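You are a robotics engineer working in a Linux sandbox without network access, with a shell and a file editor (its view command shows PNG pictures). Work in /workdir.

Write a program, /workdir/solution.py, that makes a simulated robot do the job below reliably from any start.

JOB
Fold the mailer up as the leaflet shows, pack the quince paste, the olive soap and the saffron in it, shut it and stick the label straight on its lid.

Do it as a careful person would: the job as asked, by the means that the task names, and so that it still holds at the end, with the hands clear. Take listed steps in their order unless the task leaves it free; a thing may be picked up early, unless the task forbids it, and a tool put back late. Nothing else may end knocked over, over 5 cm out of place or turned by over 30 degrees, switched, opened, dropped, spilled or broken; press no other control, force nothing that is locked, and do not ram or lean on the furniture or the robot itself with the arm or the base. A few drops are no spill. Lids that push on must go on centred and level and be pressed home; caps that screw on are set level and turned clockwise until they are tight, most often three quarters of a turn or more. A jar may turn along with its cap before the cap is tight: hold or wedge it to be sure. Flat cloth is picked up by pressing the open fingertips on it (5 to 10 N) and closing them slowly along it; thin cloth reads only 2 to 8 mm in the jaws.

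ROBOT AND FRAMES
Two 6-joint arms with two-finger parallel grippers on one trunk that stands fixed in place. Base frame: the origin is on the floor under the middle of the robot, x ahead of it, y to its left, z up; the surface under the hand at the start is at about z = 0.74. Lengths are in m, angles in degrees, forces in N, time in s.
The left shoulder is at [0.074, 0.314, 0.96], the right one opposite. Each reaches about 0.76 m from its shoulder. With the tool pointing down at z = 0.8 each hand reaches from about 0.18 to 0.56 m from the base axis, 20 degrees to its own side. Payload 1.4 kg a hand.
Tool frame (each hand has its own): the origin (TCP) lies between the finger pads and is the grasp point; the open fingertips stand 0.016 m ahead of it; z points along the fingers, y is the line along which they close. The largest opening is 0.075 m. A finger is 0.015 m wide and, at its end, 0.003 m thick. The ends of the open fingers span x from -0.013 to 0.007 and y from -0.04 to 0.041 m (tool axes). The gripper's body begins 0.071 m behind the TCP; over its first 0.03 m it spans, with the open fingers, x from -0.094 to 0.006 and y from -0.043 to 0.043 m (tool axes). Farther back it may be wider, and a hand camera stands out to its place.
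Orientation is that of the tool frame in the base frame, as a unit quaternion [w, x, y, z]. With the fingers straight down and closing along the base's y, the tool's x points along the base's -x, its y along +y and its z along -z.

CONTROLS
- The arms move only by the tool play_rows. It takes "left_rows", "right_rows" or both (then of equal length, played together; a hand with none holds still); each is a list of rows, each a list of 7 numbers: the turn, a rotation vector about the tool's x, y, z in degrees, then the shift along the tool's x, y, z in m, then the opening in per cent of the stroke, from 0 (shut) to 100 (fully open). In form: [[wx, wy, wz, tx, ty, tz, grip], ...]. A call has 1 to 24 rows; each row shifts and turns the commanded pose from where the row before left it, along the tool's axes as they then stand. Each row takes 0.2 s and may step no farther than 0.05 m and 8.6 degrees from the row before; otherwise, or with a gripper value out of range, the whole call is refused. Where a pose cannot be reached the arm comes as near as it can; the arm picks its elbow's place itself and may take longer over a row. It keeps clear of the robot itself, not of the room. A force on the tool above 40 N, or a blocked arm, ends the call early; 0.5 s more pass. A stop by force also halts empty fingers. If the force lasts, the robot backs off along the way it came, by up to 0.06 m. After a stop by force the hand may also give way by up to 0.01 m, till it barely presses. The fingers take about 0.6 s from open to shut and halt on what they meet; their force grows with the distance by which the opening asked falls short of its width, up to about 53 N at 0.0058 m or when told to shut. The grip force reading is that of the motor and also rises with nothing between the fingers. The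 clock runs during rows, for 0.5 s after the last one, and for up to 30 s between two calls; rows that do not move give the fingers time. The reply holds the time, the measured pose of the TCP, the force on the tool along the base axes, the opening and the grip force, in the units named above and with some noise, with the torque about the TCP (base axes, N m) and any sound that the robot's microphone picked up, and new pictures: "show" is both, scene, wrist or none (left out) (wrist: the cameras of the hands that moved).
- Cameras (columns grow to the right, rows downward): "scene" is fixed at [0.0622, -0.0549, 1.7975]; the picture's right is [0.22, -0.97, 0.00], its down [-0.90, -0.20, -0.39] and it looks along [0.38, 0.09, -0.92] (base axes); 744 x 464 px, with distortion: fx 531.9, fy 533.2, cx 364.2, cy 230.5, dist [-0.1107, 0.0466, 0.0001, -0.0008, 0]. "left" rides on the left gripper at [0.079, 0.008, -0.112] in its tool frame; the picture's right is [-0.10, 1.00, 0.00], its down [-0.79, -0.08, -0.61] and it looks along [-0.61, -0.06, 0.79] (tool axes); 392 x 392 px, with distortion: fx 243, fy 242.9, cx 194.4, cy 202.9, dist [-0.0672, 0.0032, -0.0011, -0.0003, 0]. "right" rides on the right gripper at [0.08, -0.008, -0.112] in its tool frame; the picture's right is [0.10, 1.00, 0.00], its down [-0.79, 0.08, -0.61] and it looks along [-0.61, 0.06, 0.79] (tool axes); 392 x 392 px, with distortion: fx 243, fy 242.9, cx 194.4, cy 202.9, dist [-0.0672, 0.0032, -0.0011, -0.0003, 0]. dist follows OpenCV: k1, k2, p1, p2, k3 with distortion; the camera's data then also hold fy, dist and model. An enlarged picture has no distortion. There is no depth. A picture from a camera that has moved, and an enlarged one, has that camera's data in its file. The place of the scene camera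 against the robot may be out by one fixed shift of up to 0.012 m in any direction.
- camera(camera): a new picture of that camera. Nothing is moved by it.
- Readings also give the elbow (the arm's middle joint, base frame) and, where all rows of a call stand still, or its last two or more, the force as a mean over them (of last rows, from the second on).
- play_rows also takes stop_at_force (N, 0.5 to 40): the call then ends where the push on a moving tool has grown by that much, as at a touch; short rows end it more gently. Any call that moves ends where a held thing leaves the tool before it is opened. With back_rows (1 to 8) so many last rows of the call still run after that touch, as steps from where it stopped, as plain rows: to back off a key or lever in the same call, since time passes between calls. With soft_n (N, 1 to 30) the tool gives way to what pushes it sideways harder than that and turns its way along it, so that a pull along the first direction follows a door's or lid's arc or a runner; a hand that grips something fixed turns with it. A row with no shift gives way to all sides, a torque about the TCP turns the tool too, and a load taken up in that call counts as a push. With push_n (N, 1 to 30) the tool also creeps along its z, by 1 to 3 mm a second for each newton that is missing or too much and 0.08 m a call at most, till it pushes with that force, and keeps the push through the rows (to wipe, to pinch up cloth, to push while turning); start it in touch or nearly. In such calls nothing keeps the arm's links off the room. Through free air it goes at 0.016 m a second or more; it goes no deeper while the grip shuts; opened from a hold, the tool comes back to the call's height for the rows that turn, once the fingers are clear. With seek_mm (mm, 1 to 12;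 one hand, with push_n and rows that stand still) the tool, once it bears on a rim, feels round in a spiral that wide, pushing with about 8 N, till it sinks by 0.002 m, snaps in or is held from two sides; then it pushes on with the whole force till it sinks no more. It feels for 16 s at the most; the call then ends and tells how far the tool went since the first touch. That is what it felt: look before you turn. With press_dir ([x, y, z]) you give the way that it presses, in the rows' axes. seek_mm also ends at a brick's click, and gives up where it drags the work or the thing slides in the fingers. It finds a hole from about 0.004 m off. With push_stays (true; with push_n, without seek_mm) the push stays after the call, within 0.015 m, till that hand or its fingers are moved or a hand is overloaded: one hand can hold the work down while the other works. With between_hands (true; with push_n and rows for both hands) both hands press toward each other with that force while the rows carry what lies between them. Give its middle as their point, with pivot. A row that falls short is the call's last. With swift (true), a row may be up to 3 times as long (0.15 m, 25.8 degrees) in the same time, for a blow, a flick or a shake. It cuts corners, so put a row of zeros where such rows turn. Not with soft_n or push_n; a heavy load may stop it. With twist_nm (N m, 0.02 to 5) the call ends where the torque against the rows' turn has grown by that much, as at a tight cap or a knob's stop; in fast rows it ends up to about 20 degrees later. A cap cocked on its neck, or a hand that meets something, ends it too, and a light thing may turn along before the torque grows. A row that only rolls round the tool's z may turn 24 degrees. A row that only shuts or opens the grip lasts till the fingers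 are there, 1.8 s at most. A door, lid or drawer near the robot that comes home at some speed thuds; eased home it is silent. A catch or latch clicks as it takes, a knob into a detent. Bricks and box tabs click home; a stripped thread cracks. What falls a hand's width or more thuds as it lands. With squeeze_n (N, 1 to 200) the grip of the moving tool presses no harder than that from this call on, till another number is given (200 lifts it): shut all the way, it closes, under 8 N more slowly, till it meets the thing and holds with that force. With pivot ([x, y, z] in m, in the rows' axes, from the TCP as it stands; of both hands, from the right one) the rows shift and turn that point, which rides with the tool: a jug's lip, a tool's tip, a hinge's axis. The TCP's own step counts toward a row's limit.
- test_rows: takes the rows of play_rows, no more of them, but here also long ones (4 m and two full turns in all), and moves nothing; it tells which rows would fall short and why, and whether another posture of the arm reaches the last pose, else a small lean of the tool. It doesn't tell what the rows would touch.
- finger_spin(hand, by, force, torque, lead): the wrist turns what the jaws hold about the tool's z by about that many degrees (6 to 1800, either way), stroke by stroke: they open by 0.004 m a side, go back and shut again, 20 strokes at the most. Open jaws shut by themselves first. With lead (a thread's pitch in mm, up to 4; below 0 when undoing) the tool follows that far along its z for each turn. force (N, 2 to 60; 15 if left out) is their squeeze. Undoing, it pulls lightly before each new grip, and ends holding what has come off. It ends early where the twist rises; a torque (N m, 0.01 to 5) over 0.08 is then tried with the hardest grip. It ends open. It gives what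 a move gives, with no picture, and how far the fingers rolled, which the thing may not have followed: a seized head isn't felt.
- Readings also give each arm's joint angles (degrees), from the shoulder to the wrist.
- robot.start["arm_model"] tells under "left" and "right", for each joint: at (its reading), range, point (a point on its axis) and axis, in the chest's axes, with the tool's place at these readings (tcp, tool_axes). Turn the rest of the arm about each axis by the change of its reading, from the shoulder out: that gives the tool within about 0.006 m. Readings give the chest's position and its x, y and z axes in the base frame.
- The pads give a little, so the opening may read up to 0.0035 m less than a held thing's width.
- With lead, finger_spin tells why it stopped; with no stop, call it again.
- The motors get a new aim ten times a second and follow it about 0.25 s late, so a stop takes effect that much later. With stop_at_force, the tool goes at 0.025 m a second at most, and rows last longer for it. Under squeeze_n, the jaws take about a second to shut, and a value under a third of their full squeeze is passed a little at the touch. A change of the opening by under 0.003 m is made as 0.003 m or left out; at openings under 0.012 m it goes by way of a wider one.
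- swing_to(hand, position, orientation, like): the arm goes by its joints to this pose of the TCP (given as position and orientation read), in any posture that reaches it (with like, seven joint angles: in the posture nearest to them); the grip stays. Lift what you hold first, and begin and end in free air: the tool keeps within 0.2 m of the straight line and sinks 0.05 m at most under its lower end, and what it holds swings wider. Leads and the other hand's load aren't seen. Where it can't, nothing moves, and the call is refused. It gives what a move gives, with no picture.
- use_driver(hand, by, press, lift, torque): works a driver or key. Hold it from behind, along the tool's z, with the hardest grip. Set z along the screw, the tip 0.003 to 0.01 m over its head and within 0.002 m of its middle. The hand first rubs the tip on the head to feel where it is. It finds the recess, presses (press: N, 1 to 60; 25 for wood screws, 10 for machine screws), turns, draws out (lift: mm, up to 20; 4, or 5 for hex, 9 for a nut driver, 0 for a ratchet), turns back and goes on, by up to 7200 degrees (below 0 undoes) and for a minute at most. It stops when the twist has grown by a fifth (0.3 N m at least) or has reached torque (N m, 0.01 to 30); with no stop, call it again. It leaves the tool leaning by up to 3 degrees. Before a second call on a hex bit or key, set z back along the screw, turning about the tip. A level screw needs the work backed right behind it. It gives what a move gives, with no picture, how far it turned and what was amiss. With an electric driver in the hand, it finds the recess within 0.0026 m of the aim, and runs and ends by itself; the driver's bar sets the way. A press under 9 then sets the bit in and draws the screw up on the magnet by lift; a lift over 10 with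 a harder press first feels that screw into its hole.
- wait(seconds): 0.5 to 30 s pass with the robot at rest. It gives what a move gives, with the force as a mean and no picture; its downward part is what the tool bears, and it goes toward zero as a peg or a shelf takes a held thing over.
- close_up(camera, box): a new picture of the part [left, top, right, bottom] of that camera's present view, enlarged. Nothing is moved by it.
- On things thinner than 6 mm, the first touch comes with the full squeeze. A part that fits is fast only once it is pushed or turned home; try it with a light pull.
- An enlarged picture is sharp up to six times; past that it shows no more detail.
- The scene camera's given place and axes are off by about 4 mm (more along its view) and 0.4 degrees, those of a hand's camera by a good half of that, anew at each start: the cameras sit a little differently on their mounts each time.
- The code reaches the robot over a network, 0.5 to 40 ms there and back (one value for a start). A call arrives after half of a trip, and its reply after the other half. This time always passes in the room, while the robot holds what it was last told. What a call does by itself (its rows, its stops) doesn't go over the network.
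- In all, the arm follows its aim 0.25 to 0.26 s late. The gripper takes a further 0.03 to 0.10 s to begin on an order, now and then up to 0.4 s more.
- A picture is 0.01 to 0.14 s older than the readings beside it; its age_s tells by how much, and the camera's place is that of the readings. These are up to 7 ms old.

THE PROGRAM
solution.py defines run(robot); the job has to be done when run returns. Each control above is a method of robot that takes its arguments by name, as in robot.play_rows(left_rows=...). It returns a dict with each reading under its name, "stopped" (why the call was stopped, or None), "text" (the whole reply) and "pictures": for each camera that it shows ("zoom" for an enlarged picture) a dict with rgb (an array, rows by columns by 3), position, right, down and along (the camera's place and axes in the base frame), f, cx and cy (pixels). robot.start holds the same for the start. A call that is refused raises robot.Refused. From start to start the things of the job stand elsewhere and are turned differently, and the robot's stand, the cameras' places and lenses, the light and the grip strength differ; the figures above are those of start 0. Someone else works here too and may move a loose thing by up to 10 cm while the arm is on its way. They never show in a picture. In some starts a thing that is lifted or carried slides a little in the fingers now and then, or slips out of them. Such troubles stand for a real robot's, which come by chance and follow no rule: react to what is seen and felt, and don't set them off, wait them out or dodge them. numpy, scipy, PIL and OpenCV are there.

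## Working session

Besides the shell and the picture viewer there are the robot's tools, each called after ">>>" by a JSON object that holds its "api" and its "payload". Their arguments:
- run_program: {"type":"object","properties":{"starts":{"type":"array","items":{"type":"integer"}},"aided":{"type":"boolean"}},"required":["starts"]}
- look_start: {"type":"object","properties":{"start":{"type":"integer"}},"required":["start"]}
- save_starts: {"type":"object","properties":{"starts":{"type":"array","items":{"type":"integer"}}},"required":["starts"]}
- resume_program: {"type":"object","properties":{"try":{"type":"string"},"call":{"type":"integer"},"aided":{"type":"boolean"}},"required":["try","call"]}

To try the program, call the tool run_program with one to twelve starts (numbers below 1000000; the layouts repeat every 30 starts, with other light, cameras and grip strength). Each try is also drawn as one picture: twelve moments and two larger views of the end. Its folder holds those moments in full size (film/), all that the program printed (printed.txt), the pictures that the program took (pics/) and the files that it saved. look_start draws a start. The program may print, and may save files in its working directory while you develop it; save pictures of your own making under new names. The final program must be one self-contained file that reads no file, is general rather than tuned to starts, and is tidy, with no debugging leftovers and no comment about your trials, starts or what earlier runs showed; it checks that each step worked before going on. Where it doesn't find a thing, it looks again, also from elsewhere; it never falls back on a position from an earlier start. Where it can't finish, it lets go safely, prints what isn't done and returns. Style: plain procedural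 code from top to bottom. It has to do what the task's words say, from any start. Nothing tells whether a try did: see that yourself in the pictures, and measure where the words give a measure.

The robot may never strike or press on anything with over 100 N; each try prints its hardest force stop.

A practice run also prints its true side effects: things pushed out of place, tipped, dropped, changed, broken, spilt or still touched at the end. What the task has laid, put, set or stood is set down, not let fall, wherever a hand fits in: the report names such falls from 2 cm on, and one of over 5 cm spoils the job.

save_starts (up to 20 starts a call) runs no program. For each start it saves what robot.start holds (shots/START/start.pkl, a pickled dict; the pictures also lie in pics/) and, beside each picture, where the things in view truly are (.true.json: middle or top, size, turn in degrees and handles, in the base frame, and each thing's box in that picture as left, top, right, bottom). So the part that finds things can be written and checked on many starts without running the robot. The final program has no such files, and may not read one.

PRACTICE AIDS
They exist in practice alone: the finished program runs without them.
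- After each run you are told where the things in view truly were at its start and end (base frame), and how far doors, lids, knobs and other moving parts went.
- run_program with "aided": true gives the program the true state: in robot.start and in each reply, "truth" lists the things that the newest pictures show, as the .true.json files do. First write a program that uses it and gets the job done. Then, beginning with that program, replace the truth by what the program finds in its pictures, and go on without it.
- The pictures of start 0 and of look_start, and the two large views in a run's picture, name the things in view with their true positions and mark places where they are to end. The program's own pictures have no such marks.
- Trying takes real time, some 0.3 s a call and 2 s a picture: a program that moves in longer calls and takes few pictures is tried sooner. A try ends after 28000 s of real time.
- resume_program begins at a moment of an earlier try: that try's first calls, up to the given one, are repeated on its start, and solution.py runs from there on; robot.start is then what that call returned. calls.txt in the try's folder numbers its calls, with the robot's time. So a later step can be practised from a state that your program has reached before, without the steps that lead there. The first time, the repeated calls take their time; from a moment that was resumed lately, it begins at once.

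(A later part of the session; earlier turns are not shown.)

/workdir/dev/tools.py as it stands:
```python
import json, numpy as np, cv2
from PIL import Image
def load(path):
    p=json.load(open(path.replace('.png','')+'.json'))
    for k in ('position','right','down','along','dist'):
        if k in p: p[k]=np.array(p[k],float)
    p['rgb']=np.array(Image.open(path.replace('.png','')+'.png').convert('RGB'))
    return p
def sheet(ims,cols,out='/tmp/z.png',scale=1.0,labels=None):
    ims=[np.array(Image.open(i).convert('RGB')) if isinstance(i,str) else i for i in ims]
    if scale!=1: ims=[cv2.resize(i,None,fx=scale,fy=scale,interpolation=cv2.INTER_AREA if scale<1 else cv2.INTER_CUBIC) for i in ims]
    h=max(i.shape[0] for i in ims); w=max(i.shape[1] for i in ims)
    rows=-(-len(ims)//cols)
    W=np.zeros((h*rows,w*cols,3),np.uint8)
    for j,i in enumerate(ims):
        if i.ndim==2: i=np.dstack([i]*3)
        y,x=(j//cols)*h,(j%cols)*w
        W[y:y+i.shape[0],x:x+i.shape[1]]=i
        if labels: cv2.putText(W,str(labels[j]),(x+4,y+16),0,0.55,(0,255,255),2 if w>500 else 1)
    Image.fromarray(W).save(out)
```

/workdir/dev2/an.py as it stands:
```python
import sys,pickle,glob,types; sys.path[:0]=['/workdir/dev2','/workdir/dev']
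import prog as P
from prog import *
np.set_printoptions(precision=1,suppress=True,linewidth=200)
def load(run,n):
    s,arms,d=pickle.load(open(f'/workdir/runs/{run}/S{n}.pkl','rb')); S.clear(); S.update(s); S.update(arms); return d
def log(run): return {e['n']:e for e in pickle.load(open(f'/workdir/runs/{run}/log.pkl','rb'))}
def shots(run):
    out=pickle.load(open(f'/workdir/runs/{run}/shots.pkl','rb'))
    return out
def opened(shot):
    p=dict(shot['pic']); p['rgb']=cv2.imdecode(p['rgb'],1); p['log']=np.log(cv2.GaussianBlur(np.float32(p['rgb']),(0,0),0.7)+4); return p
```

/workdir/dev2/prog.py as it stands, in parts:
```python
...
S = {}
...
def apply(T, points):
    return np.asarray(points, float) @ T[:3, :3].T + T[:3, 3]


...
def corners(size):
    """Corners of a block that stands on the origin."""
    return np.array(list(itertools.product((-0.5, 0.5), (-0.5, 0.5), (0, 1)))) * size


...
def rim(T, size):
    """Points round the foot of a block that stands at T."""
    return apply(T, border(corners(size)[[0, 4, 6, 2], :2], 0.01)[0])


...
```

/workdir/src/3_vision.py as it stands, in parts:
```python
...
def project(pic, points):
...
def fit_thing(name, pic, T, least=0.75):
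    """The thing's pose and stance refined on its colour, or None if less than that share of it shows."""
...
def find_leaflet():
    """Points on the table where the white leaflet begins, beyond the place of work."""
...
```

>>> {"api": "run_program", "payload": {"starts": [25,15,6,19,2,10,3,7], "aided": true}}

```text
start 25: the program ran to its end; ended at 86 s after 90 calls; force stops 0; side effects: none; picture: runs/085_start25/film.png
truly, at the start (base frame, m): mailer middle [0.35, 0.046, 0.741], turned -58.0 degrees; quince paste middle [0.22, 0.32, 0.749], turned -96.0 degrees; mailer inside top [0.353, 0.049, 0.743], turned -58.0 degrees; olive soap middle [0.446, 0.321, 0.749], turned 20.0 degrees; saffron middle [0.386, -0.241, 0.748], turned 13.0 degrees; label middle [0.53, -0.228, 0.815], turned -73.0 degrees; mailer left back ear middle [0.362, 0.188, 0.741], turned to 0.0 degrees (shut 90.0, open 0.0); mailer right front ear middle [0.338, -0.095, 0.741], turned to -0.0 degrees (shut 90.0, open 0.0); mailer left outer wall middle [0.283, 0.154, 0.741], turned to -0.0 degrees (shut 90.0, open 0.0); mailer left wall top middle [0.265, 0.184, 0.741], turned to 0.0 degrees (shut 90.0, open 0.0); mailer left lid wing middle [0.44, 0.227, 0.741], turned to 0.0 degrees (shut 90.0, open 0.0); mailer left inner wall middle [0.246, 0.214, 0.741], turned to 0.0 degrees (shut 90.0, open 0.0); mailer right outer wall middle [0.416, -0.061, 0.741], turned to -0.0 degrees (shut 90.0, open 0.0); mailer front wall middle [0.277, 0.001, 0.741], turned to 0.0 degrees (shut 90.0, open 0.0); mailer right wall top middle [0.435, -0.091, 0.741], turned to 0.0 degrees (shut 90.0, open 0.0); mailer back wall middle [0.424, 0.092, 0.741], turned to -0.0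 degrees (shut 90.0, open 0.0)
truly, at the end (base frame, m): mailer middle [0.35, 0.046, 0.741], turned -58.0 degrees; quince paste middle [0.22, 0.32, 0.749], turned -96.0 degrees; mailer inside top [0.353, 0.049, 0.743], turned -58.0 degrees; saffron middle [0.386, -0.241, 0.748], turned 13.0 degrees; label middle [0.53, -0.228, 0.815], turned -73.0 degrees; mailer left inner wall middle [0.246, 0.214, 0.741], turned to 0.0 degrees (shut 90.0, open 0.0); mailer left wall top middle [0.265, 0.184, 0.741], turned to 0.0 degrees (shut 90.0, open 0.0); mailer left outer wall middle [0.283, 0.154, 0.741], turned to -0.0 degrees (shut 90.0, open 0.0); mailer left back ear middle [0.362, 0.188, 0.741], turned to 0.0 degrees (shut 90.0, open 0.0); mailer left front ear middle [0.218, 0.098, 0.741], turned to -0.0 degrees (shut 90.0, open 0.0); mailer left lid wing middle [0.44, 0.227, 0.741], turned to 0.0 degrees (shut 90.0, open 0.0); mailer back wall middle [0.424, 0.092, 0.741], turned to -0.0 degrees (shut 90.0, open 0.0); mailer front wall middle [0.277, 0.001, 0.741], turned to 0.0 degrees (shut 90.0, open 0.0); mailer lid middle [0.496, 0.137, 0.741], turned to -0.0 degrees (shut 90.0, open 0.0); mailer tuck flap middle [0.565, 0.18, 0.741], turned to -0.0 degrees (shut 90.0, open 0.0); mailer right back ear middle [0.482, -0.005, 0.741], turned to 0.0 degrees (shut 90.0, open 0.0)
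truly, parts that move: mailer left back ear turns from 90 (shut) to 0 (open) degrees: 0 at the start, 0 to 0 on the way, 0 at the end; mailer right front ear turns from 90 (shut) to 0 (open) degrees: -0 at the start, -0 to -0 on the way, -0 at the end; mailer left outer wall turns from 90 (shut) to 0 (open) degrees: -0 at the start, -0 to -0 on the way, -0 at the end; mailer left wall top turns from 90 (shut) to 0 (open) degrees: 0 at the start, 0 to 0 on the way, 0 at the end; mailer left lid wing turns from 90 (shut) to 0 (open) degrees: 0 at the start, 0 to 0 on the way, 0 at the end; mailer left inner wall turns from 90 (shut) to 0 (open) degrees: 0 at the start, 0 to 0 on the way, 0 at the end; mailer right outer wall turns from 90 (shut) to 0 (open) degrees: -0 at the start, -0 to -0 on the way, -0 at the end; mailer front wall turns from 90 (shut) to 0 (open) degrees: 0 at the start, 0 to 0 on the way, 0 at the end

start 15: the program ran to its end; ended at 362 s after 374 calls; force stops 0; side effects: none; picture: runs/085_start15/film.png
truly, at the start (base frame, m): mailer middle [0.408, -0.028, 0.741], turned -9.0 degrees; quince paste middle [0.325, 0.422, 0.749], turned 145.0 degrees; mailer inside top [0.409, -0.024, 0.743], turned -9.0 degrees; olive soap middle [0.264, 0.285, 0.749], turned -21.0 degrees; saffron middle [0.272, -0.2, 0.748], turned -16.0 degrees; label middle [0.398, -0.232, 0.815], turned -119.0 degrees; mailer left lid wing middle [0.331, 0.158, 0.741], turned to 0.0 degrees (shut 90.0, open 0.0); mailer tuck flap middle [0.448, 0.222, 0.741], turned to -0.0 degrees (shut 90.0, open 0.0); mailer lid middle [0.435, 0.141, 0.741], turned to -0.0 degrees (shut 90.0, open 0.0); mailer left back ear middle [0.309, 0.074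, 0.741], turned to 0.0 degrees (shut 90.0, open 0.0); mailer back wall middle [0.422, 0.058, 0.741], turned to -0.0 degrees (shut 90.0, open 0.0); mailer left front ear middle [0.282, -0.094, 0.741], turned to -0.0 degrees (shut 90.0, open 0.0); mailer left outer wall middle [0.284, -0.008, 0.741], turned to -0.0 degrees (shut 90.0, open 0.0); mailer left wall top middle [0.248, -0.002, 0.741], turned to 0.0 degrees (shut 90.0, open 0.0); mailer right lid wing middle [0.54, 0.125, 0.741], turned to 0.0 degrees (shut 90.0, open 0.0); mailer left inner wall middle [0.214, 0.003, 0.741], turned to 0.0 degrees (shut 90.0, open 0.0)
truly, at the end (base frame, m): mailer middle [0.413, 0.093, 0.741], turned -2.0 degrees; quince paste middle [0.478, 0.497, 0.749], turned 84.0 degrees; mailer inside top [0.413, 0.097, 0.743], turned -2.0 degrees; olive soap middle [0.38, 0.498, 0.749], turned -60.0 degrees; saffron middle [0.272, -0.2, 0.748], turned -16.0 degrees; label middle [0.398, -0.231, 0.815], turned -119.0 degrees; label feeder middle [0.434, -0.251, 0.777], turned -119.0 degrees; mailer left lid wing middle [0.313, 0.268, 0.742], turned to 0.0 degrees (shut 90.0, open 0.0); mailer tuck flap middle [0.421, 0.344, 0.751], turned to 18.8 degrees (shut 90.0, open 0.0); mailer left back ear middle [0.302, 0.182, 0.742], turned to 0.1 degrees (shut 90.0, open 0.0); mailer lid middle [0.418, 0.264, 0.742], turned to -0.1 degrees (shut 90.0, open 0.0); mailer left front ear middle [0.296, 0.014, 0.754], turned to 0.0 degrees (shut 90.0, open 0.0); mailer front wall middle [0.41, 0.009, 0.754], turned to 23.6 degrees (shut 90.0, open 0.0); mailer back wall middle [0.416, 0.179, 0.742], turned to 0.1 degrees (shut 90.0, open 0.0); mailer left outer wall middle [0.287, 0.097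, 0.742], turned to 0.0 degrees (shut 90.0, open 0.0); mailer left wall top middle [0.251, 0.098, 0.742], turned to -0.0 degrees (shut 90.0, open 0.0)
truly, parts that move: mailer left lid wing turns from 90 (shut) to 0 (open) degrees: 0 at the start, 0 to 0.1 on the way, 0 at the end; mailer tuck flap turns from 90 (shut) to 0 (open) degrees: -0 at the start, -0 to 54.7 on the way, 18.8 at the end; mailer lid turns from 90 (shut) to 0 (open) degrees: -0 at the start, -0.1 to -0 on the way, -0.1 at the end; mailer left back ear turns from 90 (shut) to 0 (open) degrees: 0 at the start, 0 to 0.1 on the way, 0.1 at the end; mailer back wall turns from 90 (shut) to 0 (open) degrees: -0 at the start, -0 to 0.1 on the way, 0.1 at the end; mailer left front ear turns from 90 (shut) to 0 (open) degrees: -0 at the start, -0 to -0 on the way, 0 at the end; mailer left outer wall turns from 90 (shut) to 0 (open) degrees: -0 at the start, -0 to 0.1 on the way, 0 at the end; mailer left wall top turns from 90 (shut) to 0 (open) degrees: 0 at the start, 0 to 0 on the way, -0 at the end

start 6: the program ran to its end; ended at 443 s after 403 calls; force stops 0; side effects: parcel front is still touched; picture: runs/085_start6/film.png
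truly, at the start (base frame, m): mailer middle [0.375, 0.099, 0.741], turned -94.0 degrees; quince paste middle [0.376, 0.475, 0.749], turned 48.0 degrees; mailer inside top [0.379, 0.099, 0.743], turned -94.0 degrees; olive soap middle [0.537, 0.481, 0.749], turned 96.0 degrees; saffron middle [0.35, -0.19, 0.748], turned 175.0 degrees; label middle [0.565, -0.252, 0.815], turned -50.0 degrees; mailer right front ear middle [0.282, -0.008, 0.741], turned to -0.0 degrees (shut 90.0, open 0.0); mailer left inner wall middle [0.389, 0.296, 0.741], turned to 0.0 degrees (shut 90.0, open 0.0); mailer left wall top middle [0.387, 0.26, 0.741], turned to 0.0 degrees (shut 90.0, open 0.0); mailer right wall top middle [0.363, -0.062, 0.741], turned to 0.0 degrees (shut 90.0, open 0.0); mailer right outer wall middle [0.366, -0.027, 0.741], turned to -0.0 degrees (shut 90.0, open 0.0); mailer right inner wall middle [0.36, -0.098, 0.741], turned to 0.0 degrees (shut 90.0, open 0.0); mailer left outer wall middle [0.384, 0.225, 0.741], turned to -0.0 degrees (shut 90.0, open 0.0); mailer left front ear middle [0.298, 0.219, 0.741], turned to -0.0 degrees (shut 90.0, open 0.0); mailer front wall middle [0.289, 0.105, 0.741], turned to 0.0 degrees (shut 90.0, open 0.0); mailer left back ear middle [0.468, 0.206, 0.741], turned to 0.0 degrees (shut 90.0, open 0.0)
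truly, at the end (base frame, m): mailer middle [0.427, 0.154, 0.742], turned -97.0 degrees; quince paste middle [0.389, 0.498, 0.749], turned 30.0 degrees; mailer inside top [0.431, 0.154, 0.743], turned -97.0 degrees; olive soap middle [0.537, 0.481, 0.749], turned 96.0 degrees; saffron middle [0.35, -0.19, 0.748], turned 175.0 degrees; label middle [0.565, -0.252, 0.815], turned -50.0 degrees; mailer left front ear middle [0.379, 0.274, 0.772], turned to -14.8 degrees (shut 90.0, open 0.0); mailer front wall middle [0.371, 0.161, 0.774], turned to 85.6 degrees (shut 90.0, open 0.0); mailer left outer wall middle [0.442, 0.279, 0.742], turned to 0.6 degrees (shut 90.0, open 0.0); mailer left wall top middle [0.447, 0.315, 0.742], turned to 1.2 degrees (shut 90.0, open 0.0); mailer back wall middle [0.48, 0.148, 0.774], turned to 90.8 degrees (shut 90.0, open 0.0); mailer left back ear middle [0.508, 0.254, 0.773], turned to -38.5 degrees (shut 90.0, open 0.0); mailer left lid wing middle [0.502, 0.252, 0.858], turned to 0.0 degrees (shut 90.0, open 0.0); mailer left inner wall middle [0.451, 0.35, 0.744], turned to 1.3 degrees (shut 90.0, open 0.0); mailer lid middle [0.489, 0.147, 0.858], turned to -11.2 degrees (shut 90.0, open 0.0); mailer right front ear middle [0.384, 0.068, 0.774], turned to 87.0 degrees (shut 90.0, open 0.0)
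truly, parts that move: mailer right front ear turns from 90 (shut) to 0 (open) degrees: -0 at the start, -36.5 to 154.1 on the way, 87 at the end; mailer left inner wall turns from 90 (shut) to 0 (open) degrees: 0 at the start, 0 to 1.3 on the way, 1.3 at the end; mailer left wall top turns from 90 (shut) to 0 (open) degrees: 0 at the start, 0 to 3 on the way, 1.2 at the end; mailer right wall top turns from 90 (shut) to 0 (open) degrees: 0 at the start, 0 to 97.8 on the way, 61.7 at the end; mailer right outer wall turns from 90 (shut) to 0 (open) degrees: -0 at the start, -0 to 90.7 on the way, 56.9 at the end; mailer right inner wall turns from 90 (shut) to 0 (open) degrees: 0 at the start, 0 to 64.8 on the way, 38.2 at the end; mailer left outer wall turns from 90 (shut) to 0 (open) degrees: -0 at the start, -0 to 9.5 on the way, 0.6 at the end; mailer left front ear turns from 90 (shut) to 0 (open) degrees: -0 at the start, -36.5 to 0.1 on the way, -14.8 at the end

start 19: the program ran to its end; ended at 386 s after 348 calls; force stops 0; side effects: none; picture: runs/085_start19/film.png
truly, at the start (base frame, m): mailer middle [0.445, 0.057, 0.741], turned -102.0 degrees; quince paste middle [0.455, 0.404, 0.749], turned -130.0 degrees; mailer inside top [0.449, 0.057, 0.743], turned -102.0 degrees; olive soap middle [0.69, 0.205, 0.749], turned -26.0 degrees; saffron middle [0.705, -0.121, 0.748], turned 51.0 degrees; label middle [0.513, -0.293, 0.815], turned -74.0 degrees; mailer right inner wall middle [0.404, -0.135, 0.741], turned to 0.0 degrees (shut 90.0, open 0.0); mailer right front ear middle [0.338, -0.036, 0.741], turned to -0.0 degrees (shut 90.0, open 0.0); mailer right wall top middle [0.411, -0.101, 0.741], turned to 0.0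 degrees (shut 90.0, open 0.0); mailer right outer wall middle [0.419, -0.066, 0.741], turned to -0.0 degrees (shut 90.0, open 0.0); mailer left front ear middle [0.386, 0.187, 0.741], turned to -0.0 degrees (shut 90.0, open 0.0); mailer front wall middle [0.361, 0.076, 0.741], turned to 0.0 degrees (shut 90.0, open 0.0); mailer right back ear middle [0.504, -0.072, 0.741], turned to 0.0 degrees (shut 90.0, open 0.0); mailer left outer wall middle [0.472, 0.181, 0.741], turned to -0.0 degrees (shut 90.0, open 0.0); mailer left wall top middle [0.479, 0.216, 0.741], turned to 0.0 degrees (shut 90.0, open 0.0); mailer left inner wall middle [0.487, 0.25, 0.741], turned to 0.0 degrees (shut 90.0, open 0.0)
truly, at the end (base frame, m): mailer middle [0.417, 0.099, 0.742], turned -6.0 degrees; quince paste middle [0.481, 0.491, 0.749], turned -97.0 degrees; mailer inside top [0.417, 0.103, 0.743], turned -6.0 degrees; olive soap middle [0.38, 0.492, 0.749], turned 29.0 degrees; saffron middle [0.376, -0.214, 0.748], turned 136.0 degrees; label middle [0.513, -0.293, 0.815], turned -74.0 degrees; mailer left lid wing middle [0.33, 0.281, 0.742], turned to 0.1 degrees (shut 90.0, open 0.0); label feeder middle [0.553, -0.281, 0.777], turned -74.0 degrees; mailer tuck flap middle [0.444, 0.347, 0.755], turned to 27.3 degrees (shut 90.0, open 0.0); mailer left back ear middle [0.313, 0.196, 0.742], turned to 0.1 degrees (shut 90.0, open 0.0); mailer lid middle [0.436, 0.27, 0.742], turned to -0.0 degrees (shut 90.0, open 0.0); mailer back wall middle [0.426, 0.185, 0.742], turned to 0.0 degrees (shut 90.0, open 0.0); mailer front wall middle [0.408, 0.016, 0.754], turned to 23.8 degrees (shut 90.0, open 0.0); mailer left front ear middle [0.295, 0.03, 0.754], turned to 0.0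 degrees (shut 90.0, open 0.0); mailer left outer wall middle [0.292, 0.113, 0.742], turned to 0.0 degrees (shut 90.0, open 0.0); mailer left wall top middle [0.256, 0.117, 0.742], turned to 0.0 degrees (shut 90.0, open 0.0)
truly, parts that move: mailer right inner wall turns from 90 (shut) to 0 (open) degrees: 0 at the start, 0 to 0 on the way, 0 at the end; mailer right front ear turns from 90 (shut) to 0 (open) degrees: -0 at the start, -0 to -0 on the way, 0 at the end; mailer right wall top turns from 90 (shut) to 0 (open) degrees: 0 at the start, 0 to 0 on the way, 0 at the end; mailer right outer wall turns from 90 (shut) to 0 (open) degrees: -0 at the start, -0 to -0 on the way, -0 at the end; mailer left front ear turns from 90 (shut) to 0 (open) degrees: -0 at the start, -0 to -0 on the way, 0 at the end; mailer front wall turns from 90 (shut) to 0 (open) degrees: 0 at the start, 0 to 54 on the way, 23.8 at the end; mailer right back ear turns from 90 (shut) to 0 (open) degrees: 0 at the start, 0 to 0.1 on the way, 0.1 at the end; mailer left outer wall turns from 90 (shut) to 0 (open) degrees: -0 at the start, -0.2 to -0 on the way, 0 at the end

start 2: the program ran to its end; ended at 204 s after 225 calls; force stops 0; side effects: none; picture: runs/085_start2/film.png
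truly, at the start (base frame, m): mailer middle [0.399, 0.12, 0.741], turned -80.0 degrees; quince paste middle [0.583, 0.336, 0.749], turned 77.0 degrees; mailer inside top [0.403, 0.12, 0.743], turned -80.0 degrees; olive soap middle [0.395, 0.443, 0.749], turned 170.0 degrees; saffron middle [0.289, -0.078, 0.748], turned 166.0 degrees; label middle [0.568, -0.28, 0.815], turned -63.0 degrees; mailer left front ear middle [0.295, 0.216, 0.741], turned to -0.0 degrees (shut 90.0, open 0.0); mailer left outer wall middle [0.376, 0.244, 0.741], turned to -0.0 degrees (shut 90.0, open 0.0); mailer left wall top middle [0.37, 0.279, 0.741], turned to 0.0 degrees (shut 90.0, open 0.0); mailer left inner wall middle [0.364, 0.313, 0.741], turned to 0.0 degrees (shut 90.0, open 0.0); mailer front wall middle [0.314, 0.104, 0.741], turned to 0.0 degrees (shut 90.0, open 0.0); mailer left back ear middle [0.462, 0.247, 0.741], turned to 0.0 degrees (shut 90.0, open 0.0); mailer right front ear middle [0.336, -0.008, 0.741], turned to -0.0 degrees (shut 90.0, open 0.0); mailer back wall middle [0.484, 0.135, 0.741], turned to -0.0 degrees (shut 90.0, open 0.0); mailer right wall top middle [0.428, -0.04, 0.741], turned to 0.0 degrees (shut 90.0, open 0.0); mailer right inner wall middle [0.435, -0.074, 0.741], turned to 0.0 degrees (shut 90.0, open 0.0)
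truly, at the end (base frame, m): mailer middle [0.399, 0.12, 0.741], turned -80.0 degrees; quince paste middle [0.658, 0.359, 0.749], turned 83.0 degrees; mailer inside top [0.403, 0.12, 0.743], turned -80.0 degrees; olive soap middle [0.387, 0.501, 0.749], turned -150.0 degrees; saffron middle [0.289, -0.078, 0.748], turned 166.0 degrees; label middle [0.568, -0.28, 0.815], turned -63.0 degrees; mailer left inner wall middle [0.364, 0.313, 0.741], turned to 0.0 degrees (shut 90.0, open 0.0); mailer left wall top middle [0.37, 0.279, 0.741], turned to 0.0 degrees (shut 90.0, open 0.0); mailer left front ear middle [0.295, 0.216, 0.741], turned to -0.0 degrees (shut 90.0, open 0.0); mailer left outer wall middle [0.376, 0.244, 0.741], turned to -0.0 degrees (shut 90.0, open 0.0); mailer left back ear middle [0.462, 0.247, 0.741], turned to 0.0 degrees (shut 90.0, open 0.0)
truly, parts that move: mailer left front ear turns from 90 (shut) to 0 (open) degrees: -0 at the start, -0 to -0 on the way, -0 at the end; mailer left outer wall turns from 90 (shut) to 0 (open) degrees: -0 at the start, -0 to -0 on the way, -0 at the end; mailer left wall top turns from 90 (shut) to 0 (open) degrees: 0 at the start, 0 to 0 on the way, 0 at the end; mailer left inner wall turns from 90 (shut) to 0 (open) degrees: 0 at the start, 0 to 0 on the way, 0 at the end; mailer front wall turns from 90 (shut) to 0 (open) degrees: 0 at the start, 0 to 0 on the way, 0 at the end; mailer left back ear turns from 90 (shut) to 0 (open) degrees: 0 at the start, 0 to 0 on the way, 0 at the end; mailer right front ear turns from 90 (shut) to 0 (open) degrees: -0 at the start, -0 to -0 on the way, -0 at the end; mailer back wall turns from 90 (shut) to 0 (open) degrees: -0 at the start, -0 to -0 on the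 way, -0 at the end

start 10: the program ran to its end; ended at 226 s after 199 calls; force stops 0; side effects: none; picture: runs/085_start10/film.png
truly, at the start (base frame, m): mailer middle [0.517, 0.128, 0.741], turned 13.0 degrees; quince paste middle [0.433, 0.536, 0.749], turned 103.0 degrees; mailer inside top [0.516, 0.132, 0.743], turned 13.0 degrees; olive soap middle [0.586, 0.528, 0.749], turned -175.0 degrees; saffron middle [0.407, -0.254, 0.748], turned -112.0 degrees; label middle [0.505, -0.18, 0.815], turned -90.0 degrees; mailer left inner wall middle [0.325, 0.085, 0.741], turned to 0.0 degrees (shut 90.0, open 0.0); mailer left wall top middle [0.359, 0.092, 0.741], turned to 0.0 degrees (shut 90.0, open 0.0); mailer left lid wing middle [0.376, 0.272, 0.741], turned to 0.0 degrees (shut 90.0, open 0.0); mailer left front ear middle [0.425, 0.02, 0.741], turned to -0.0 degrees (shut 90.0, open 0.0); mailer left back ear middle [0.387, 0.186, 0.741], turned to 0.0 degrees (shut 90.0, open 0.0); mailer left outer wall middle [0.394, 0.1, 0.741], turned to -0.0 degrees (shut 90.0, open 0.0); mailer lid middle [0.479, 0.295, 0.741], turned to -0.0 degrees (shut 90.0, open 0.0); mailer tuck flap middle [0.462, 0.374, 0.741], turned to -0.0 degrees (shut 90.0, open 0.0); mailer back wall middle [0.498, 0.212, 0.741], turned to -0.0 degrees (shut 90.0, open 0.0); mailer front wall middle [0.536, 0.044, 0.741], turned to 0.0 degrees (shut 90.0, open 0.0)
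truly, at the end (base frame, m): mailer middle [0.402, 0.098, 0.741], turned 4.0 degrees; quince paste middle [0.433, 0.536, 0.749], turned 103.0 degrees; mailer inside top [0.402, 0.102, 0.743], turned 4.0 degrees; olive soap middle [0.586, 0.528, 0.749], turned -175.0 degrees; saffron middle [0.407, -0.254, 0.748], turned -112.0 degrees; label middle [0.505, -0.18, 0.815], turned -90.0 degrees; mailer left lid wing middle [0.285, 0.262, 0.742], turned to 0.2 degrees (shut 90.0, open 0.0); mailer tuck flap middle [0.386, 0.349, 0.751], turned to 20.1 degrees (shut 90.0, open 0.0); label feeder middle [0.546, -0.18, 0.777], turned -90.0 degrees; mailer left back ear middle [0.283, 0.176, 0.742], turned to 0.0 degrees (shut 90.0, open 0.0); mailer lid middle [0.391, 0.269, 0.742], turned to -0.2 degrees (shut 90.0, open 0.0); mailer left front ear middle [0.293, 0.009, 0.754], turned to 0.0 degrees (shut 90.0, open 0.0); mailer back wall middle [0.396, 0.185, 0.742], turned to 0.1 degrees (shut 90.0, open 0.0); mailer front wall middle [0.407, 0.015, 0.755], turned to 24.2 degrees (shut 90.0, open 0.0); mailer left outer wall middle [0.276, 0.09, 0.742], turned to 0.0 degrees (shut 90.0, open 0.0); mailer left wall top middle [0.24, 0.088, 0.742], turned to -0.0 degrees (shut 90.0, open 0.0)
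truly, parts that move: mailer left inner wall turns from 90 (shut) to 0 (open) degrees: 0 at the start, 0 to 0 on the way, -0 at the end; mailer left wall top turns from 90 (shut) to 0 (open) degrees: 0 at the start, 0 to 0 on the way, -0 at the end; mailer left lid wing turns from 90 (shut) to 0 (open) degrees: 0 at the start, 0 to 0.2 on the way, 0.2 at the end; mailer left front ear turns from 90 (shut) to 0 (open) degrees: -0 at the start, -0 to -0 on the way, 0 at the end; mailer left back ear turns from 90 (shut) to 0 (open) degrees: 0 at the start, 0 to 0 on the way, 0 at the end; mailer left outer wall turns from 90 (shut) to 0 (open) degrees: -0 at the start, -0 to 0.2 on the way, 0 at the end; mailer lid turns from 90 (shut) to 0 (open) degrees: -0 at the start, -0.2 to -0 on the way, -0.2 at the end; mailer tuck flap turns from 90 (shut) to 0 (open) degrees: -0 at the start, -0 to 55.6 on the way, 20.1 at the end

start 3: the program ran to its end; ended at 267 s after 239 calls; force stops 0; side effects: none; picture: runs/085_start3/film.png
truly, at the start (base frame, m): mailer middle [0.426, 0.11, 0.741], turned -88.0 degrees; quince paste middle [0.649, 0.284, 0.749], turned 179.0 degrees; mailer inside top [0.43, 0.11, 0.743], turned -88.0 degrees; olive soap middle [0.444, 0.503, 0.749], turned 53.0 degrees; saffron middle [0.397, -0.258, 0.748], turned 33.0 degrees; label middle [0.534, -0.229, 0.815], turned -91.0 degrees; mailer left front ear middle [0.337, 0.22, 0.741], turned to -0.0 degrees (shut 90.0, open 0.0); mailer right front ear middle [0.345, -0.007, 0.741], turned to -0.0 degrees (shut 90.0, open 0.0); mailer left outer wall middle [0.421, 0.236, 0.741], turned to -0.0 degrees (shut 90.0, open 0.0); mailer left wall top middle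 [0.42, 0.272, 0.741], turned to 0.0 degrees (shut 90.0, open 0.0); mailer front wall middle [0.34, 0.106, 0.741], turned to -0.0 degrees (shut 90.0, open 0.0); mailer left inner wall middle [0.418, 0.307, 0.741], turned to 0.0 degrees (shut 90.0, open 0.0); mailer right wall top middle [0.432, -0.052, 0.741], turned to 0.0 degrees (shut 90.0, open 0.0); mailer right outer wall middle [0.431, -0.016, 0.741], turned to -0.0 degrees (shut 90.0, open 0.0); mailer right inner wall middle [0.434, -0.087, 0.741], turned to 0.0 degrees (shut 90.0, open 0.0); mailer left back ear middle [0.507, 0.227, 0.741], turned to 0.0 degrees (shut 90.0, open 0.0)
truly, at the end (base frame, m): mailer middle [0.432, 0.091, 0.741], turned -9.0 degrees; quince paste middle [0.53, 0.48, 0.749], turned -128.0 degrees; mailer inside top [0.432, 0.095, 0.743], turned -9.0 degrees; olive soap middle [0.444, 0.503, 0.749], turned 53.0 degrees; saffron middle [0.397, -0.258, 0.748], turned 33.0 degrees; label middle [0.534, -0.229, 0.815], turned -91.0 degrees; mailer left lid wing middle [0.353, 0.276, 0.742], turned to 0.1 degrees (shut 90.0, open 0.0); label feeder middle [0.575, -0.23, 0.777], turned -91.0 degrees; mailer tuck flap middle [0.47, 0.339, 0.751], turned to 18.6 degrees (shut 90.0, open 0.0); mailer left back ear middle [0.332, 0.192, 0.742], turned to 0.1 degrees (shut 90.0, open 0.0); mailer lid middle [0.458, 0.26, 0.742], turned to -0.0 degrees (shut 90.0, open 0.0); mailer back wall middle [0.445, 0.176, 0.742], turned to 0.0 degrees (shut 90.0, open 0.0); mailer front wall middle [0.419, 0.008, 0.754], turned to 23.3 degrees (shut 90.0, open 0.0); mailer left front ear middle [0.307, 0.027, 0.754], turned to 0.1 degrees (shut 90.0, open 0.0); mailer left outer wall middle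 [0.307, 0.11, 0.742], turned to 0.0 degrees (shut 90.0, open 0.0); mailer left wall top middle [0.272, 0.115, 0.742], turned to 0.0 degrees (shut 90.0, open 0.0)
truly, parts that move: mailer left front ear turns from 90 (shut) to 0 (open) degrees: -0 at the start, -0 to 0.1 on the way, 0.1 at the end; mailer right front ear turns from 90 (shut) to 0 (open) degrees: -0 at the start, -0 to 0.1 on the way, 0 at the end; mailer left outer wall turns from 90 (shut) to 0 (open) degrees: -0 at the start, -0 to -0 on the way, 0 at the end; mailer left wall top turns from 90 (shut) to 0 (open) degrees: 0 at the start, 0 to 0 on the way, 0 at the end; mailer front wall turns from 90 (shut) to 0 (open) degrees: -0 at the start, -0 to 53.5 on the way, 23.3 at the end; mailer left inner wall turns from 90 (shut) to 0 (open) degrees: 0 at the start, 0 to 0 on the way, 0 at the end; mailer right wall top turns from 90 (shut) to 0 (open) degrees: 0 at the start, 0 to 0 on the way, -0 at the end; mailer right outer wall turns from 90 (shut) to 0 (open) degrees: -0 at the start, -0 to -0 on the way, 0 at the end

start 7: the program ran to its end; ended at 116 s after 124 calls; force stops 0; side effects: none; picture: runs/085_start7/film.png
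truly, at the start (base frame, m): mailer middle [0.353, 0.085, 0.741], turned -142.0 degrees; quince paste middle [0.298, 0.398, 0.749], turned 37.0 degrees; mailer inside top [0.355, 0.082, 0.743], turned -142.0 degrees; olive soap middle [0.278, 0.495, 0.749], turned 162.0 degrees; saffron middle [0.318, -0.183, 0.748], turned 162.0 degrees; label middle [0.498, -0.23, 0.815], turned -95.0 degrees; mailer right wall top middle [0.225, -0.013, 0.741], turned to 0.0 degrees (shut 90.0, open 0.0); mailer right back ear middle [0.314, -0.052, 0.741], turned to 0.0 degrees (shut 90.0, open 0.0); mailer right outer wall middle [0.253, 0.009, 0.741], turned to -0.0 degrees (shut 90.0, open 0.0); mailer right inner wall middle [0.197, -0.035, 0.741], turned to 0.0 degrees (shut 90.0, open 0.0); mailer left front ear middle [0.391, 0.222, 0.741], turned to -0.0 degrees (shut 90.0, open 0.0); mailer front wall middle [0.3, 0.154, 0.741], turned to 0.0 degrees (shut 90.0, open 0.0); mailer right lid wing middle [0.373, -0.115, 0.741], turned to 0.0 degrees (shut 90.0, open 0.0); mailer right front ear middle [0.211, 0.083, 0.741], turned to -0.0 degrees (shut 90.0, open 0.0); mailer back wall middle [0.406, 0.017, 0.741], turned to -0.0 degrees (shut 90.0, open 0.0); mailer lid middle [0.457, -0.051, 0.741], turned to -0.0 degrees (shut 90.0, open 0.0)
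truly, at the end (base frame, m): mailer middle [0.378, 0.107, 0.742], turned -133.0 degrees; quince paste middle [0.374, 0.499, 0.749], turned 61.0 degrees; mailer inside top [0.381, 0.105, 0.743], turned -133.0 degrees; olive soap middle [0.278, 0.495, 0.749], turned 162.0 degrees; saffron middle [0.318, -0.183, 0.748], turned 162.0 degrees; label middle [0.498, -0.23, 0.815], turned -95.0 degrees; mailer left front ear middle [0.393, 0.249, 0.742], turned to 0.0 degrees (shut 90.0, open 0.0); mailer front wall middle [0.315, 0.166, 0.742], turned to -0.0 degrees (shut 90.0, open 0.0)
truly, parts that move: mailer right wall top turns from 90 (shut) to 0 (open) degrees: 0 at the start, 0 to 0 on the way, 0 at the end; mailer right back ear turns from 90 (shut) to 0 (open) degrees: 0 at the start, 0 to 0.1 on the way, 0.1 at the end; mailer right outer wall turns from 90 (shut) to 0 (open) degrees: -0 at the start, -0 to -0 on the way, 0 at the end; mailer right inner wall turns from 90 (shut) to 0 (open) degrees: 0 at the start, 0 to 0 on the way, 0 at the end; mailer left front ear turns from 90 (shut) to 0 (open) degrees: -0 at the start, -0 to -0 on the way, 0 at the end; mailer front wall turns from 90 (shut) to 0 (open) degrees: 0 at the start, 0 to 0 on the way, -0 at the end; mailer right lid wing turns from 90 (shut) to 0 (open) degrees: 0 at the start, 0 to 0.1 on the way, 0.1 at the end; mailer right front ear turns from 90 (shut) to 0 (open) degrees: -0 at the start, -0 to -0 on the way, -0 at the end
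```

```bash
/tmp/s "" 5 250
```

```text
## runs/085_start10
== 4 fold_back_wall @146 165s real 223s cpu 10s
.raise_back() @146-170 196s M(414,96,3.8) t0 mine[-0.6,6.1,3.0] fr24 tu20
.crease_back() @170-189 220s M(414,96,3.8) t0 mine[-0.6,6.1,3.0] fr24 tu20
TROUBLE the back wall doesn't stay up ['fold_back_wall:1254']
== end @199 226s real 318s cpu 11s M(414,96,3.8) t0 mine[0.0,0.0,-0.0] fr24 tu20
## runs/085_start15
== 4 fold_back_wall @321 300s real 407s cpu 20s
.raise_back() @321-345 332s M(414,89,-2.0) t0 mine[-1.2,6.0,2.0] fr24 tu19
.crease_back() @345-364 356s M(414,89,-2.0) t0 mine[-1.2,6.0,2.0] fr24 tu19
TROUBLE the back wall doesn't stay up ['fold_back_wall:1254']
== end @374 362s real 510s cpu 21s M(414,89,-2.0) t0 mine[0.0,0.0,0.0] fr24 tu19
## runs/085_start19
== 4 fold_back_wall @295 322s real 437s cpu 18s
.raise_back() @295-319 354s M(414,99,-5.9) t0 mine[-1.4,3.9,2.0] fr24 tu27
.crease_back() @319-338 379s M(414,99,-5.9) t0 mine[-1.4,3.9,2.0] fr24 tu27
TROUBLE the back wall doesn't stay up ['fold_back_wall:1254']
== end @348 386s real 536s cpu 18s M(414,99,-5.9) t0 mine[0.0,0.0,0.0] fr24 tu27
## runs/085_start2
.find(quince paste) @208-210 188s (650,351,84.0) off[-1.8,-1.5,0.4]
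.find(saffron) @210-212 188s (284,-85,165.5) off[1.0,-2.0,-1.1]
.pick(quince paste,left,0,55,-15) @212-220 200s False (649,353,83.6) in box[-190.4,296.6,163.0] z0.749 t0
TROUBLE the cartons stay in the way ['clear_table:1028']
== end @225 203s real 265s cpu 21s M(392,112,-79.4) t0 mine[-0.0,-0.0,0.0] 
## runs/085_start25
  ?? 84 ['wrapper:1748', 'shove:960', 'go:426'] left hand would fall short: row 5 (row 5: the arm would meet the robot's body; short by 0.013 m and 0.0 degrees; another posture of the arm reaches the last pose)
  ?? 85 ['wrapper:1748', 'shove:960', 'go:426'] left hand would fall short: row 5 (row 5: the arm would meet the robot's body; short by 0.013 m and 0.0 degrees; another posture of the arm reaches the last pose)
.shove(quince paste) @78-85 TROUBLE left hand would fall short: row 5 (row 5: the arm would meet the robot's body; short by 0.013 m and 0.0 degrees; another posture of the arm reaches the last pose) M(347,47,-58.3) t0 mine[-0.0,0.0,-0.0] 
TROUBLE left hand would fall short: row 5 (row 5: the arm would meet the robot's body; short by 0.013 m and 0.0 degrees; another posture of the arm reaches the last pose) ['clear_table:1027', '<genexpr>:1027', 'set_aside:1005', 'shove:960', 'go:426',
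== end @90 86s real 110s cpu 7s M(347,47,-58.3) t0 mine[-0.0,0.0,-0.0] 
## runs/085_start3
== 4 fold_back_wall @186 204s real 279s cpu 13s
.raise_back() @186-210 236s M(424,100,-8.4) t0 mine[-1.5,2.8,2.0] fr23 tu19
.crease_back() @210-229 261s M(424,100,-8.4) t0 mine[-1.5,2.8,2.0] fr23 tu19
TROUBLE the back wall doesn't stay up ['fold_back_wall:1254']
== end @239 267s real 378s cpu 14s M(424,100,-8.4) t0 mine[0.0,0.0,0.0] fr23 tu19
## runs/085_start6
.stand_back_wall_up(right) @346-352 389s M(416,150,-97.2) t0 mine[0.0,0.0,0.0] ba92 fr87 LBE-38 LFE-15 li-11 RBE93 RFE87 tu15
.roll_side(right) @352-366 405s M(421,154,-94.2) t0 mine[2.5,-5.5,-2.8] ba92 fr85 LBE-38 LFE-15 li-11 RBE102 RFE96 RI24 RO91 RT61 tu15
.latch_side(right) @366-398 TROUBLE the right side's tabs don't click M(417,148,-97.2) t0 mine[-3.7,-2.1,0.2] ba91 fr86 LBE-38 LFE-15 li-11 RBE89 RFE87 RI38 RO57 RT62 tu15
TROUBLE the right side's tabs don't click ['fold_right_side:1451', 'fold_side:1439', 'latch_side:1433']
== end @403 443s real 798s cpu 16s M(417,148,-97.2) t0 mine[-3.7,-2.1,0.2] ba91 fr86 LBE-38 LFE-15 li-11 RBE89 RFE87 RI38 RO57 RT62 tu15
## runs/085_start7
== 2 lay_out @92 79s real 109s cpu 6s
.drag((380,140,-128.1)) @95-105 96s M(380,130,-133.5) t0 mine[50.1,16.6,-9.0] 
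.drag((380,100,-133.2)) @107-117 113s M(382,104,-133.5) t0 mine[-16.9,-20.1,0.3] 
TROUBLE the blank can't be brought to the work place ['lay_out:1118']
== end @124 116s real 169s cpu 9s M(382,104,-133.5) t0 mine[0.1,-0.3,0.6] 
```

```bash
cd /workdir; for s in 10 19 3 6; do echo "# $s"; grep raise_back runs/085_start$s/calls_log.txt | head -4 | cut -c1-170; done; echo; grep -v "^.find\|sight" runs/085_start2/log.txt | cut -c1-170 | head -30; grep -v "^.find\|sight" runs/085_start7/log.txt | cut -c1-170|head -8; grep "roll_side\|latch_side" runs/085_start6/calls_log.txt | head -9 | cut -c1-260 | sed 's/LBE-38 LFE-15 li-11//'
```

```text
# 10
152 175s raise_back:1219 |l p[-27,293,43] e[-2,1,-3] F[1,2,-1] g20 |M(413,102,6.8) t0 mine[0.0,0.0,-0.0] fr24 tu25
154 177s raise_back:1220 |l p[3,278,23] e[18,26,7] F[0,11,2] g20 |M(414,96,3.8) t0 mine[-0.6,6.1,3.0] fr24 tu24
156 178s raise_back:1221 |l p[3,275,23] e[18,23,7] F[0,9,2] g0 |M(414,95,3.8) t0 mine[-0.5,7.1,3.0] fr24 tu14
158 184s raise_back:1222 |l p[0,81,215] e[15,-10,17] F[-4,3,-3] g0 |r p[-14,19,6] e[0,-8,4] F[0,2,12] g0 |M(414,95,3.8) t0 mine[-0.5,7.1,3.0] fr24 tu14
# 19
301 332s raise_back:1219 |l p[-24,294,44] e[1,2,-2] F[-2,1,3] g20 |M(413,103,-3.9) t0 mine[0.0,0.0,0.0] fr24 tu27
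303 335s raise_back:1220 |l p[-8,274,22] e[7,22,5] F[-1,10,1] g20 |M(414,97,-5.9) t0 mine[-1.6,5.9,2.0] fr24 tu30
305 336s raise_back:1221 |l p[-7,260,22] e[8,8,5] F[0,1,0] g0 |M(414,97,-5.9) t0 mine[-1.6,5.9,2.0] fr24 tu27
307 341s raise_back:1222 |l p[3,85,216] e[18,-6,18] F[-4,2,-2] g0 |r p[-14,22,5] e[0,-5,2] F[1,3,11] g0 |M(414,97,-5.9) t0 mine[-1.6,5.9,2.0] fr24 tu27
# 3
192 215s raise_back:1219 |l p[-26,293,45] e[-1,0,-1] F[-2,-2,2] g20 |M(422,103,-6.4) t0 mine[-0.0,0.0,0.0] fr23 tu25
194 217s raise_back:1220 |l p[-9,275,23] e[6,23,7] F[-1,9,1] g20 |M(423,99,-8.4) t0 mine[-0.6,4.0,2.0] fr23 tu29
196 218s raise_back:1221 |l p[-9,274,23] e[6,22,7] F[-1,8,1] g0 |M(423,99,-8.4) t0 mine[-0.6,4.0,2.0] fr23 tu20
198 224s raise_back:1222 |l p[3,86,220] e[18,-4,21] F[-4,2,-1] g0 |r p[-12,22,6] e[2,-6,4] F[1,1,11] g0 |M(423,98,-8.4) t0 mine[-0.8,4.9,2.0] fr23 tu20
# 6
204 228s raise_back:1219 |l p[-25,295,48] e[0,3,2] F[-3,-6,2] g20 |M(410,99,-3.2) t0 mine[-0.1,1.0,0.0] fr24 tu24
206 230s raise_back:1220 |l p[-17,251,16] e[-2,-2,0] F[1,2,-2] g20 |M(410,98,-3.2) t0 mine[-0.1,2.0,0.0] fr24 tu25
208 231s raise_back:1221 |l p[-16,250,18] e[-1,-2,2] F[1,2,0] g2 |M(410,98,-3.2) t0 mine[-0.1,2.0,0.0] fr24 tu29
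210 237s raise_back:1222 |l p[-17,92,197] e[-2,1,-2] F[-2,1,-6] g2 |r p[-11,26,5] e[3,-1,3] F[2,3,10] g0 |M(410,101,-3.2) t0 mine[0.1,-1.0,0.0] ba74 fr24 li6 tu4

== 0 survey @0 0s real 0s cpu 0s
== 1 clear_table @36 45s real 50s cpu 3s
.pick(olive soap,left,180,20,0) @44-54 58s True (384,434,170.6) in box[-318.0,51.0,-110.0] z0.863 t1
.pick(quince paste,left,0,20,0) @72-80 78s False (649,353,83.6) in box[-190.4,296.6,163.0] z0.749 t0
.pick(quince paste,left,0,55,-15) @86-94 91s False (649,353,83.6) in box[-190.4,296.6,163.0] z0.749 t0
.pick(quince paste,left,0,55,-15) @100-108 103s False (649,353,83.6) in box[-190.4,296.6,163.0] z0.749 t0
.pick(quince paste,left,0,55,-15) @114-122 115s False (649,353,83.6) in box[-190.4,296.6,163.0] z0.749 t0
.pick(quince paste,left,0,55,-15) @128-136 127s False (649,353,83.6) in box[-190.4,296.6,163.0] z0.749 t0
.pick(quince paste,left,0,55,-15) @142-150 139s False (649,353,83.6) in box[-190.4,296.6,163.0] z0.749 t0
.pick(quince paste,left,0,55,-15) @156-164 151s False (649,353,83.6) in box[-190.4,296.6,163.0] z0.749 t0
.pick(quince paste,left,0,55,-15) @170-178 163s False (649,353,83.6) in box[-190.4,296.6,163.0] z0.749 t0
.pick(quince paste,left,0,55,-15) @184-192 176s False (649,353,83.6) in box[-190.4,296.6,163.0] z0.749 t0
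.pick(quince paste,left,0,55,-15) @198-206 188s False (649,353,83.6) in box[-190.4,296.6,163.0] z0.749 t0
.pick(quince paste,left,0,55,-15) @212-220 200s False (649,353,83.6) in box[-190.4,296.6,163.0] z0.749 t0
TROUBLE the cartons stay in the way ['clear_table:1028']
== end @225 203s real 265s cpu 21s M(392,112,-79.4) t0 mine[-0.0,-0.0,0.0] 
== 0 survey @0 0s real 0s cpu 0s
== 1 clear_table @36 44s real 52s cpu 3s
.pick(quince paste,left,0,5,15) @44-54 TROUBLE stopped in row 3 (left hand): the held thing left the tool; the commanded pose is now the measured one M(357,82,-142.5) t0 
.pick(quince paste,left,0,5,0) @64-74 70s True (304,393,47.5) in box[-147.3,-279.5,-170.0] z0.862 t0
== 2 lay_out @92 79s real 109s cpu 6s
.drag((380,140,-128.1)) @95-105 96s M(380,130,-133.5) t0 mine[50.1,16.6,-9.0] 
.drag((380,100,-133.2)) @107-117 113s M(382,104,-133.5) t0 mine[-16.9,-20.1,0.3] 
TROUBLE the blank can't be brought to the work place ['lay_out:1118']
354 390s roll_side:1402 |r p[238,-21,47] e[-2,1,1] F[0,2,-4] g0 |M(416,150,-97.2) t0 mine[0.0,0.0,0.0] ba92 fr87  RBE93 RFE87 tu15
356 392s roll_side:1403 |l p[-68,-57,50] e[-2,-1,5] F[3,-2,10] g2 |M(416,153,-98.2) t15 mine[3.0,0.4,1.0] ba92 fr86 LBE-38 LFE-15 LO10 LT3 li-11 RBE93 RFE87 tu15
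358 393s roll_side:1404 |r p[197,-14,40] e[-1,1,-2] F[3,-1,1] g0 |M(416,154,-98.2) t15 mine[4.0,0.6,1.0] ba92 fr86 LBE-38 LFE-15 LO10 LT3 li-11 RBE93 RFE87 tu15
360 396s roll_side:1405 |l p[-57,-58,36] e[-2,-1,0] F[-4,2,12] g2 |r p[186,-6,58] e[-1,2,3] F[2,-1,-2] g0 |M(417,151,-97.2) t0 mine[1.1,-0.9,0.0] ba92 fr86  RBE93 RFE87 RI8 RO30 RT9 tu15
362 399s roll_side:1409 |l p[-55,-57,36] e[0,-1,0] F[-2,2,8] g2 |r p[85,-5,111] e[-5,3,3] F[3,-1,1] g0 |M(417,151,-97.2) t0 mine[-0.7,-1.8,0.2] ba92 fr86  RBE93 RFE90 RI6 RO90 RT8 tu15
364 401s roll_side:1411 |l p[-55,-58,35] e[0,-2,0] F[-4,0,12] g2 |r p[71,-3,88] e[-5,1,7] F[9,-3,4] g58 |M(417,151,-97.2) t0 mine[-0.7,-1.8,0.2] ba92 fr86  RBE93 RFE92 RI13 RO90 RT33 tu15
366 405s roll_side:1413 |r p[69,8,69] e[-10,16,42] F[10,-6,14] g37 |M(421,154,-94.2) t0 mine[2.5,-5.5,-2.8] ba92 fr85  RBE102 RFE96 RI24 RO91 RT61 tu15
368 407s latch_side:1423 |l p[-57,-56,36] e[-2,0,0] F[2,-1,11] g2 |r p[70,9,67] e[-9,17,51] F[7,-4,16] g32 |M(421,154,-94.2) t0 mine[2.5,-5.5,-2.8] ba92 fr86  RBE95 RFE92 RI29 RO90 RT64 tu15
370 409s latch_side:1424 |r p[79,12,69] e[-10,20,52] F[0,-1,13] g0 |M(421,154,-94.2) t0 mine[2.5,-5.5,-2.8] ba92 fr86  RBE93 RFE90 RI24 RO90 RT70 tu15
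```

```bash
cd /workdir
cat > /tmp/o.py <<'EOF'
import sys; sys.path[:0]=['/workdir/dev2','/workdir/dev']
from an import *
from tools import sheet
ims=[]
sh=[s for s in shots('085_start2') if 'pick' in s['fn']]
for s in sh[1:3]:
    p=opened(s); im=p['rgb'].copy(); C,size=s['things']['quince paste']
    for q in project(p,apply(C,corners(size))): cv2.circle(im,tuple(np.int32(q)),1,(0,255,0),-1)
    ims.append(im); print(fit_thing('quince paste',p,C,0.0))
d=load('085_start7',124); sh=shots('085_start7')
s=[s for s in sh if 'find_leaflet' in s['fn']][0]; p=opened(s)
P.scene_of=lambda *a:p; L=find_leaflet(); print(L.min(0),L.max(0))
s=[s for s in sh if s['pic']['camera']=='scene'][-3]; p=opened(s); im=p['rgb'].copy()
for q in project(p,np.vstack([L,*(rim(*t) for t in S['things'].values())])): cv2.circle(im,tuple(np.int32(q)),1,(255,0,255),-1)
ims.append(im)
sheet([np.hstack(ims[:2]),ims[2]],2)
EOF
python3 /tmp/o.py; grep -h "pick" runs/085_start7/calls_log.txt | head -5 | cut -c1-200;  grep -h "pick" runs/085_start7/log.txt | cut -c150-300
```

```text
(array([[-0.9, -0.4,  0. ,  0.6],
       [ 0.4, -0.9,  0. ,  0.3],
       [ 0. ,  0. ,  1. ,  0.7],
       [ 0. ,  0. ,  0. ,  1. ]]), (0.075, 0.018, 0.048))
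(array([[ 0.1, -1. ,  0. ,  0.7],
       [ 1. ,  0.1,  0. ,  0.4],
       [ 0. ,  0. ,  1. ,  0.7],
       [ 0. ,  0. ,  0. ,  1. ]]), (0.075, 0.048, 0.018))
[ 0.6 -0.   0.7] [0.8 0.4 0.7]
46 49s pick:971 |l p[-147,-278,62] e[0,1,-1] F[0,0,3] g75 |M(357,82,-142.5) t0 mine[-0.0,-0.0,-0.0] 
50 52s pick:974 |l p[-145,-279,2] e[3,0,-1] F[1,0,1] g75 |M(357,82,-142.5) t0 mine[-0.0,-0.0,-0.0] 
52 55s pick:975 |l p[-145,-280,2] e[2,-1,-1] F[0,1,3] g50 |M(357,82,-142.5) t0 mine[-0.0,-0.0,-0.0] 
54 56s pick:978 |l p[-147,-279,48] e[0,0,-65] F[0,0,-3] g45 |M(357,82,-142.5) t0 mine[-0.0,-0.0,-0.0] 
  !! 54 pick:978 stopped in row 3 (left hand): the held thing left the tool; the commanded pose is now the measured one  
 M(357,82,-142.5) t0 mine[-0.0,-0.0,-0.0] 
```

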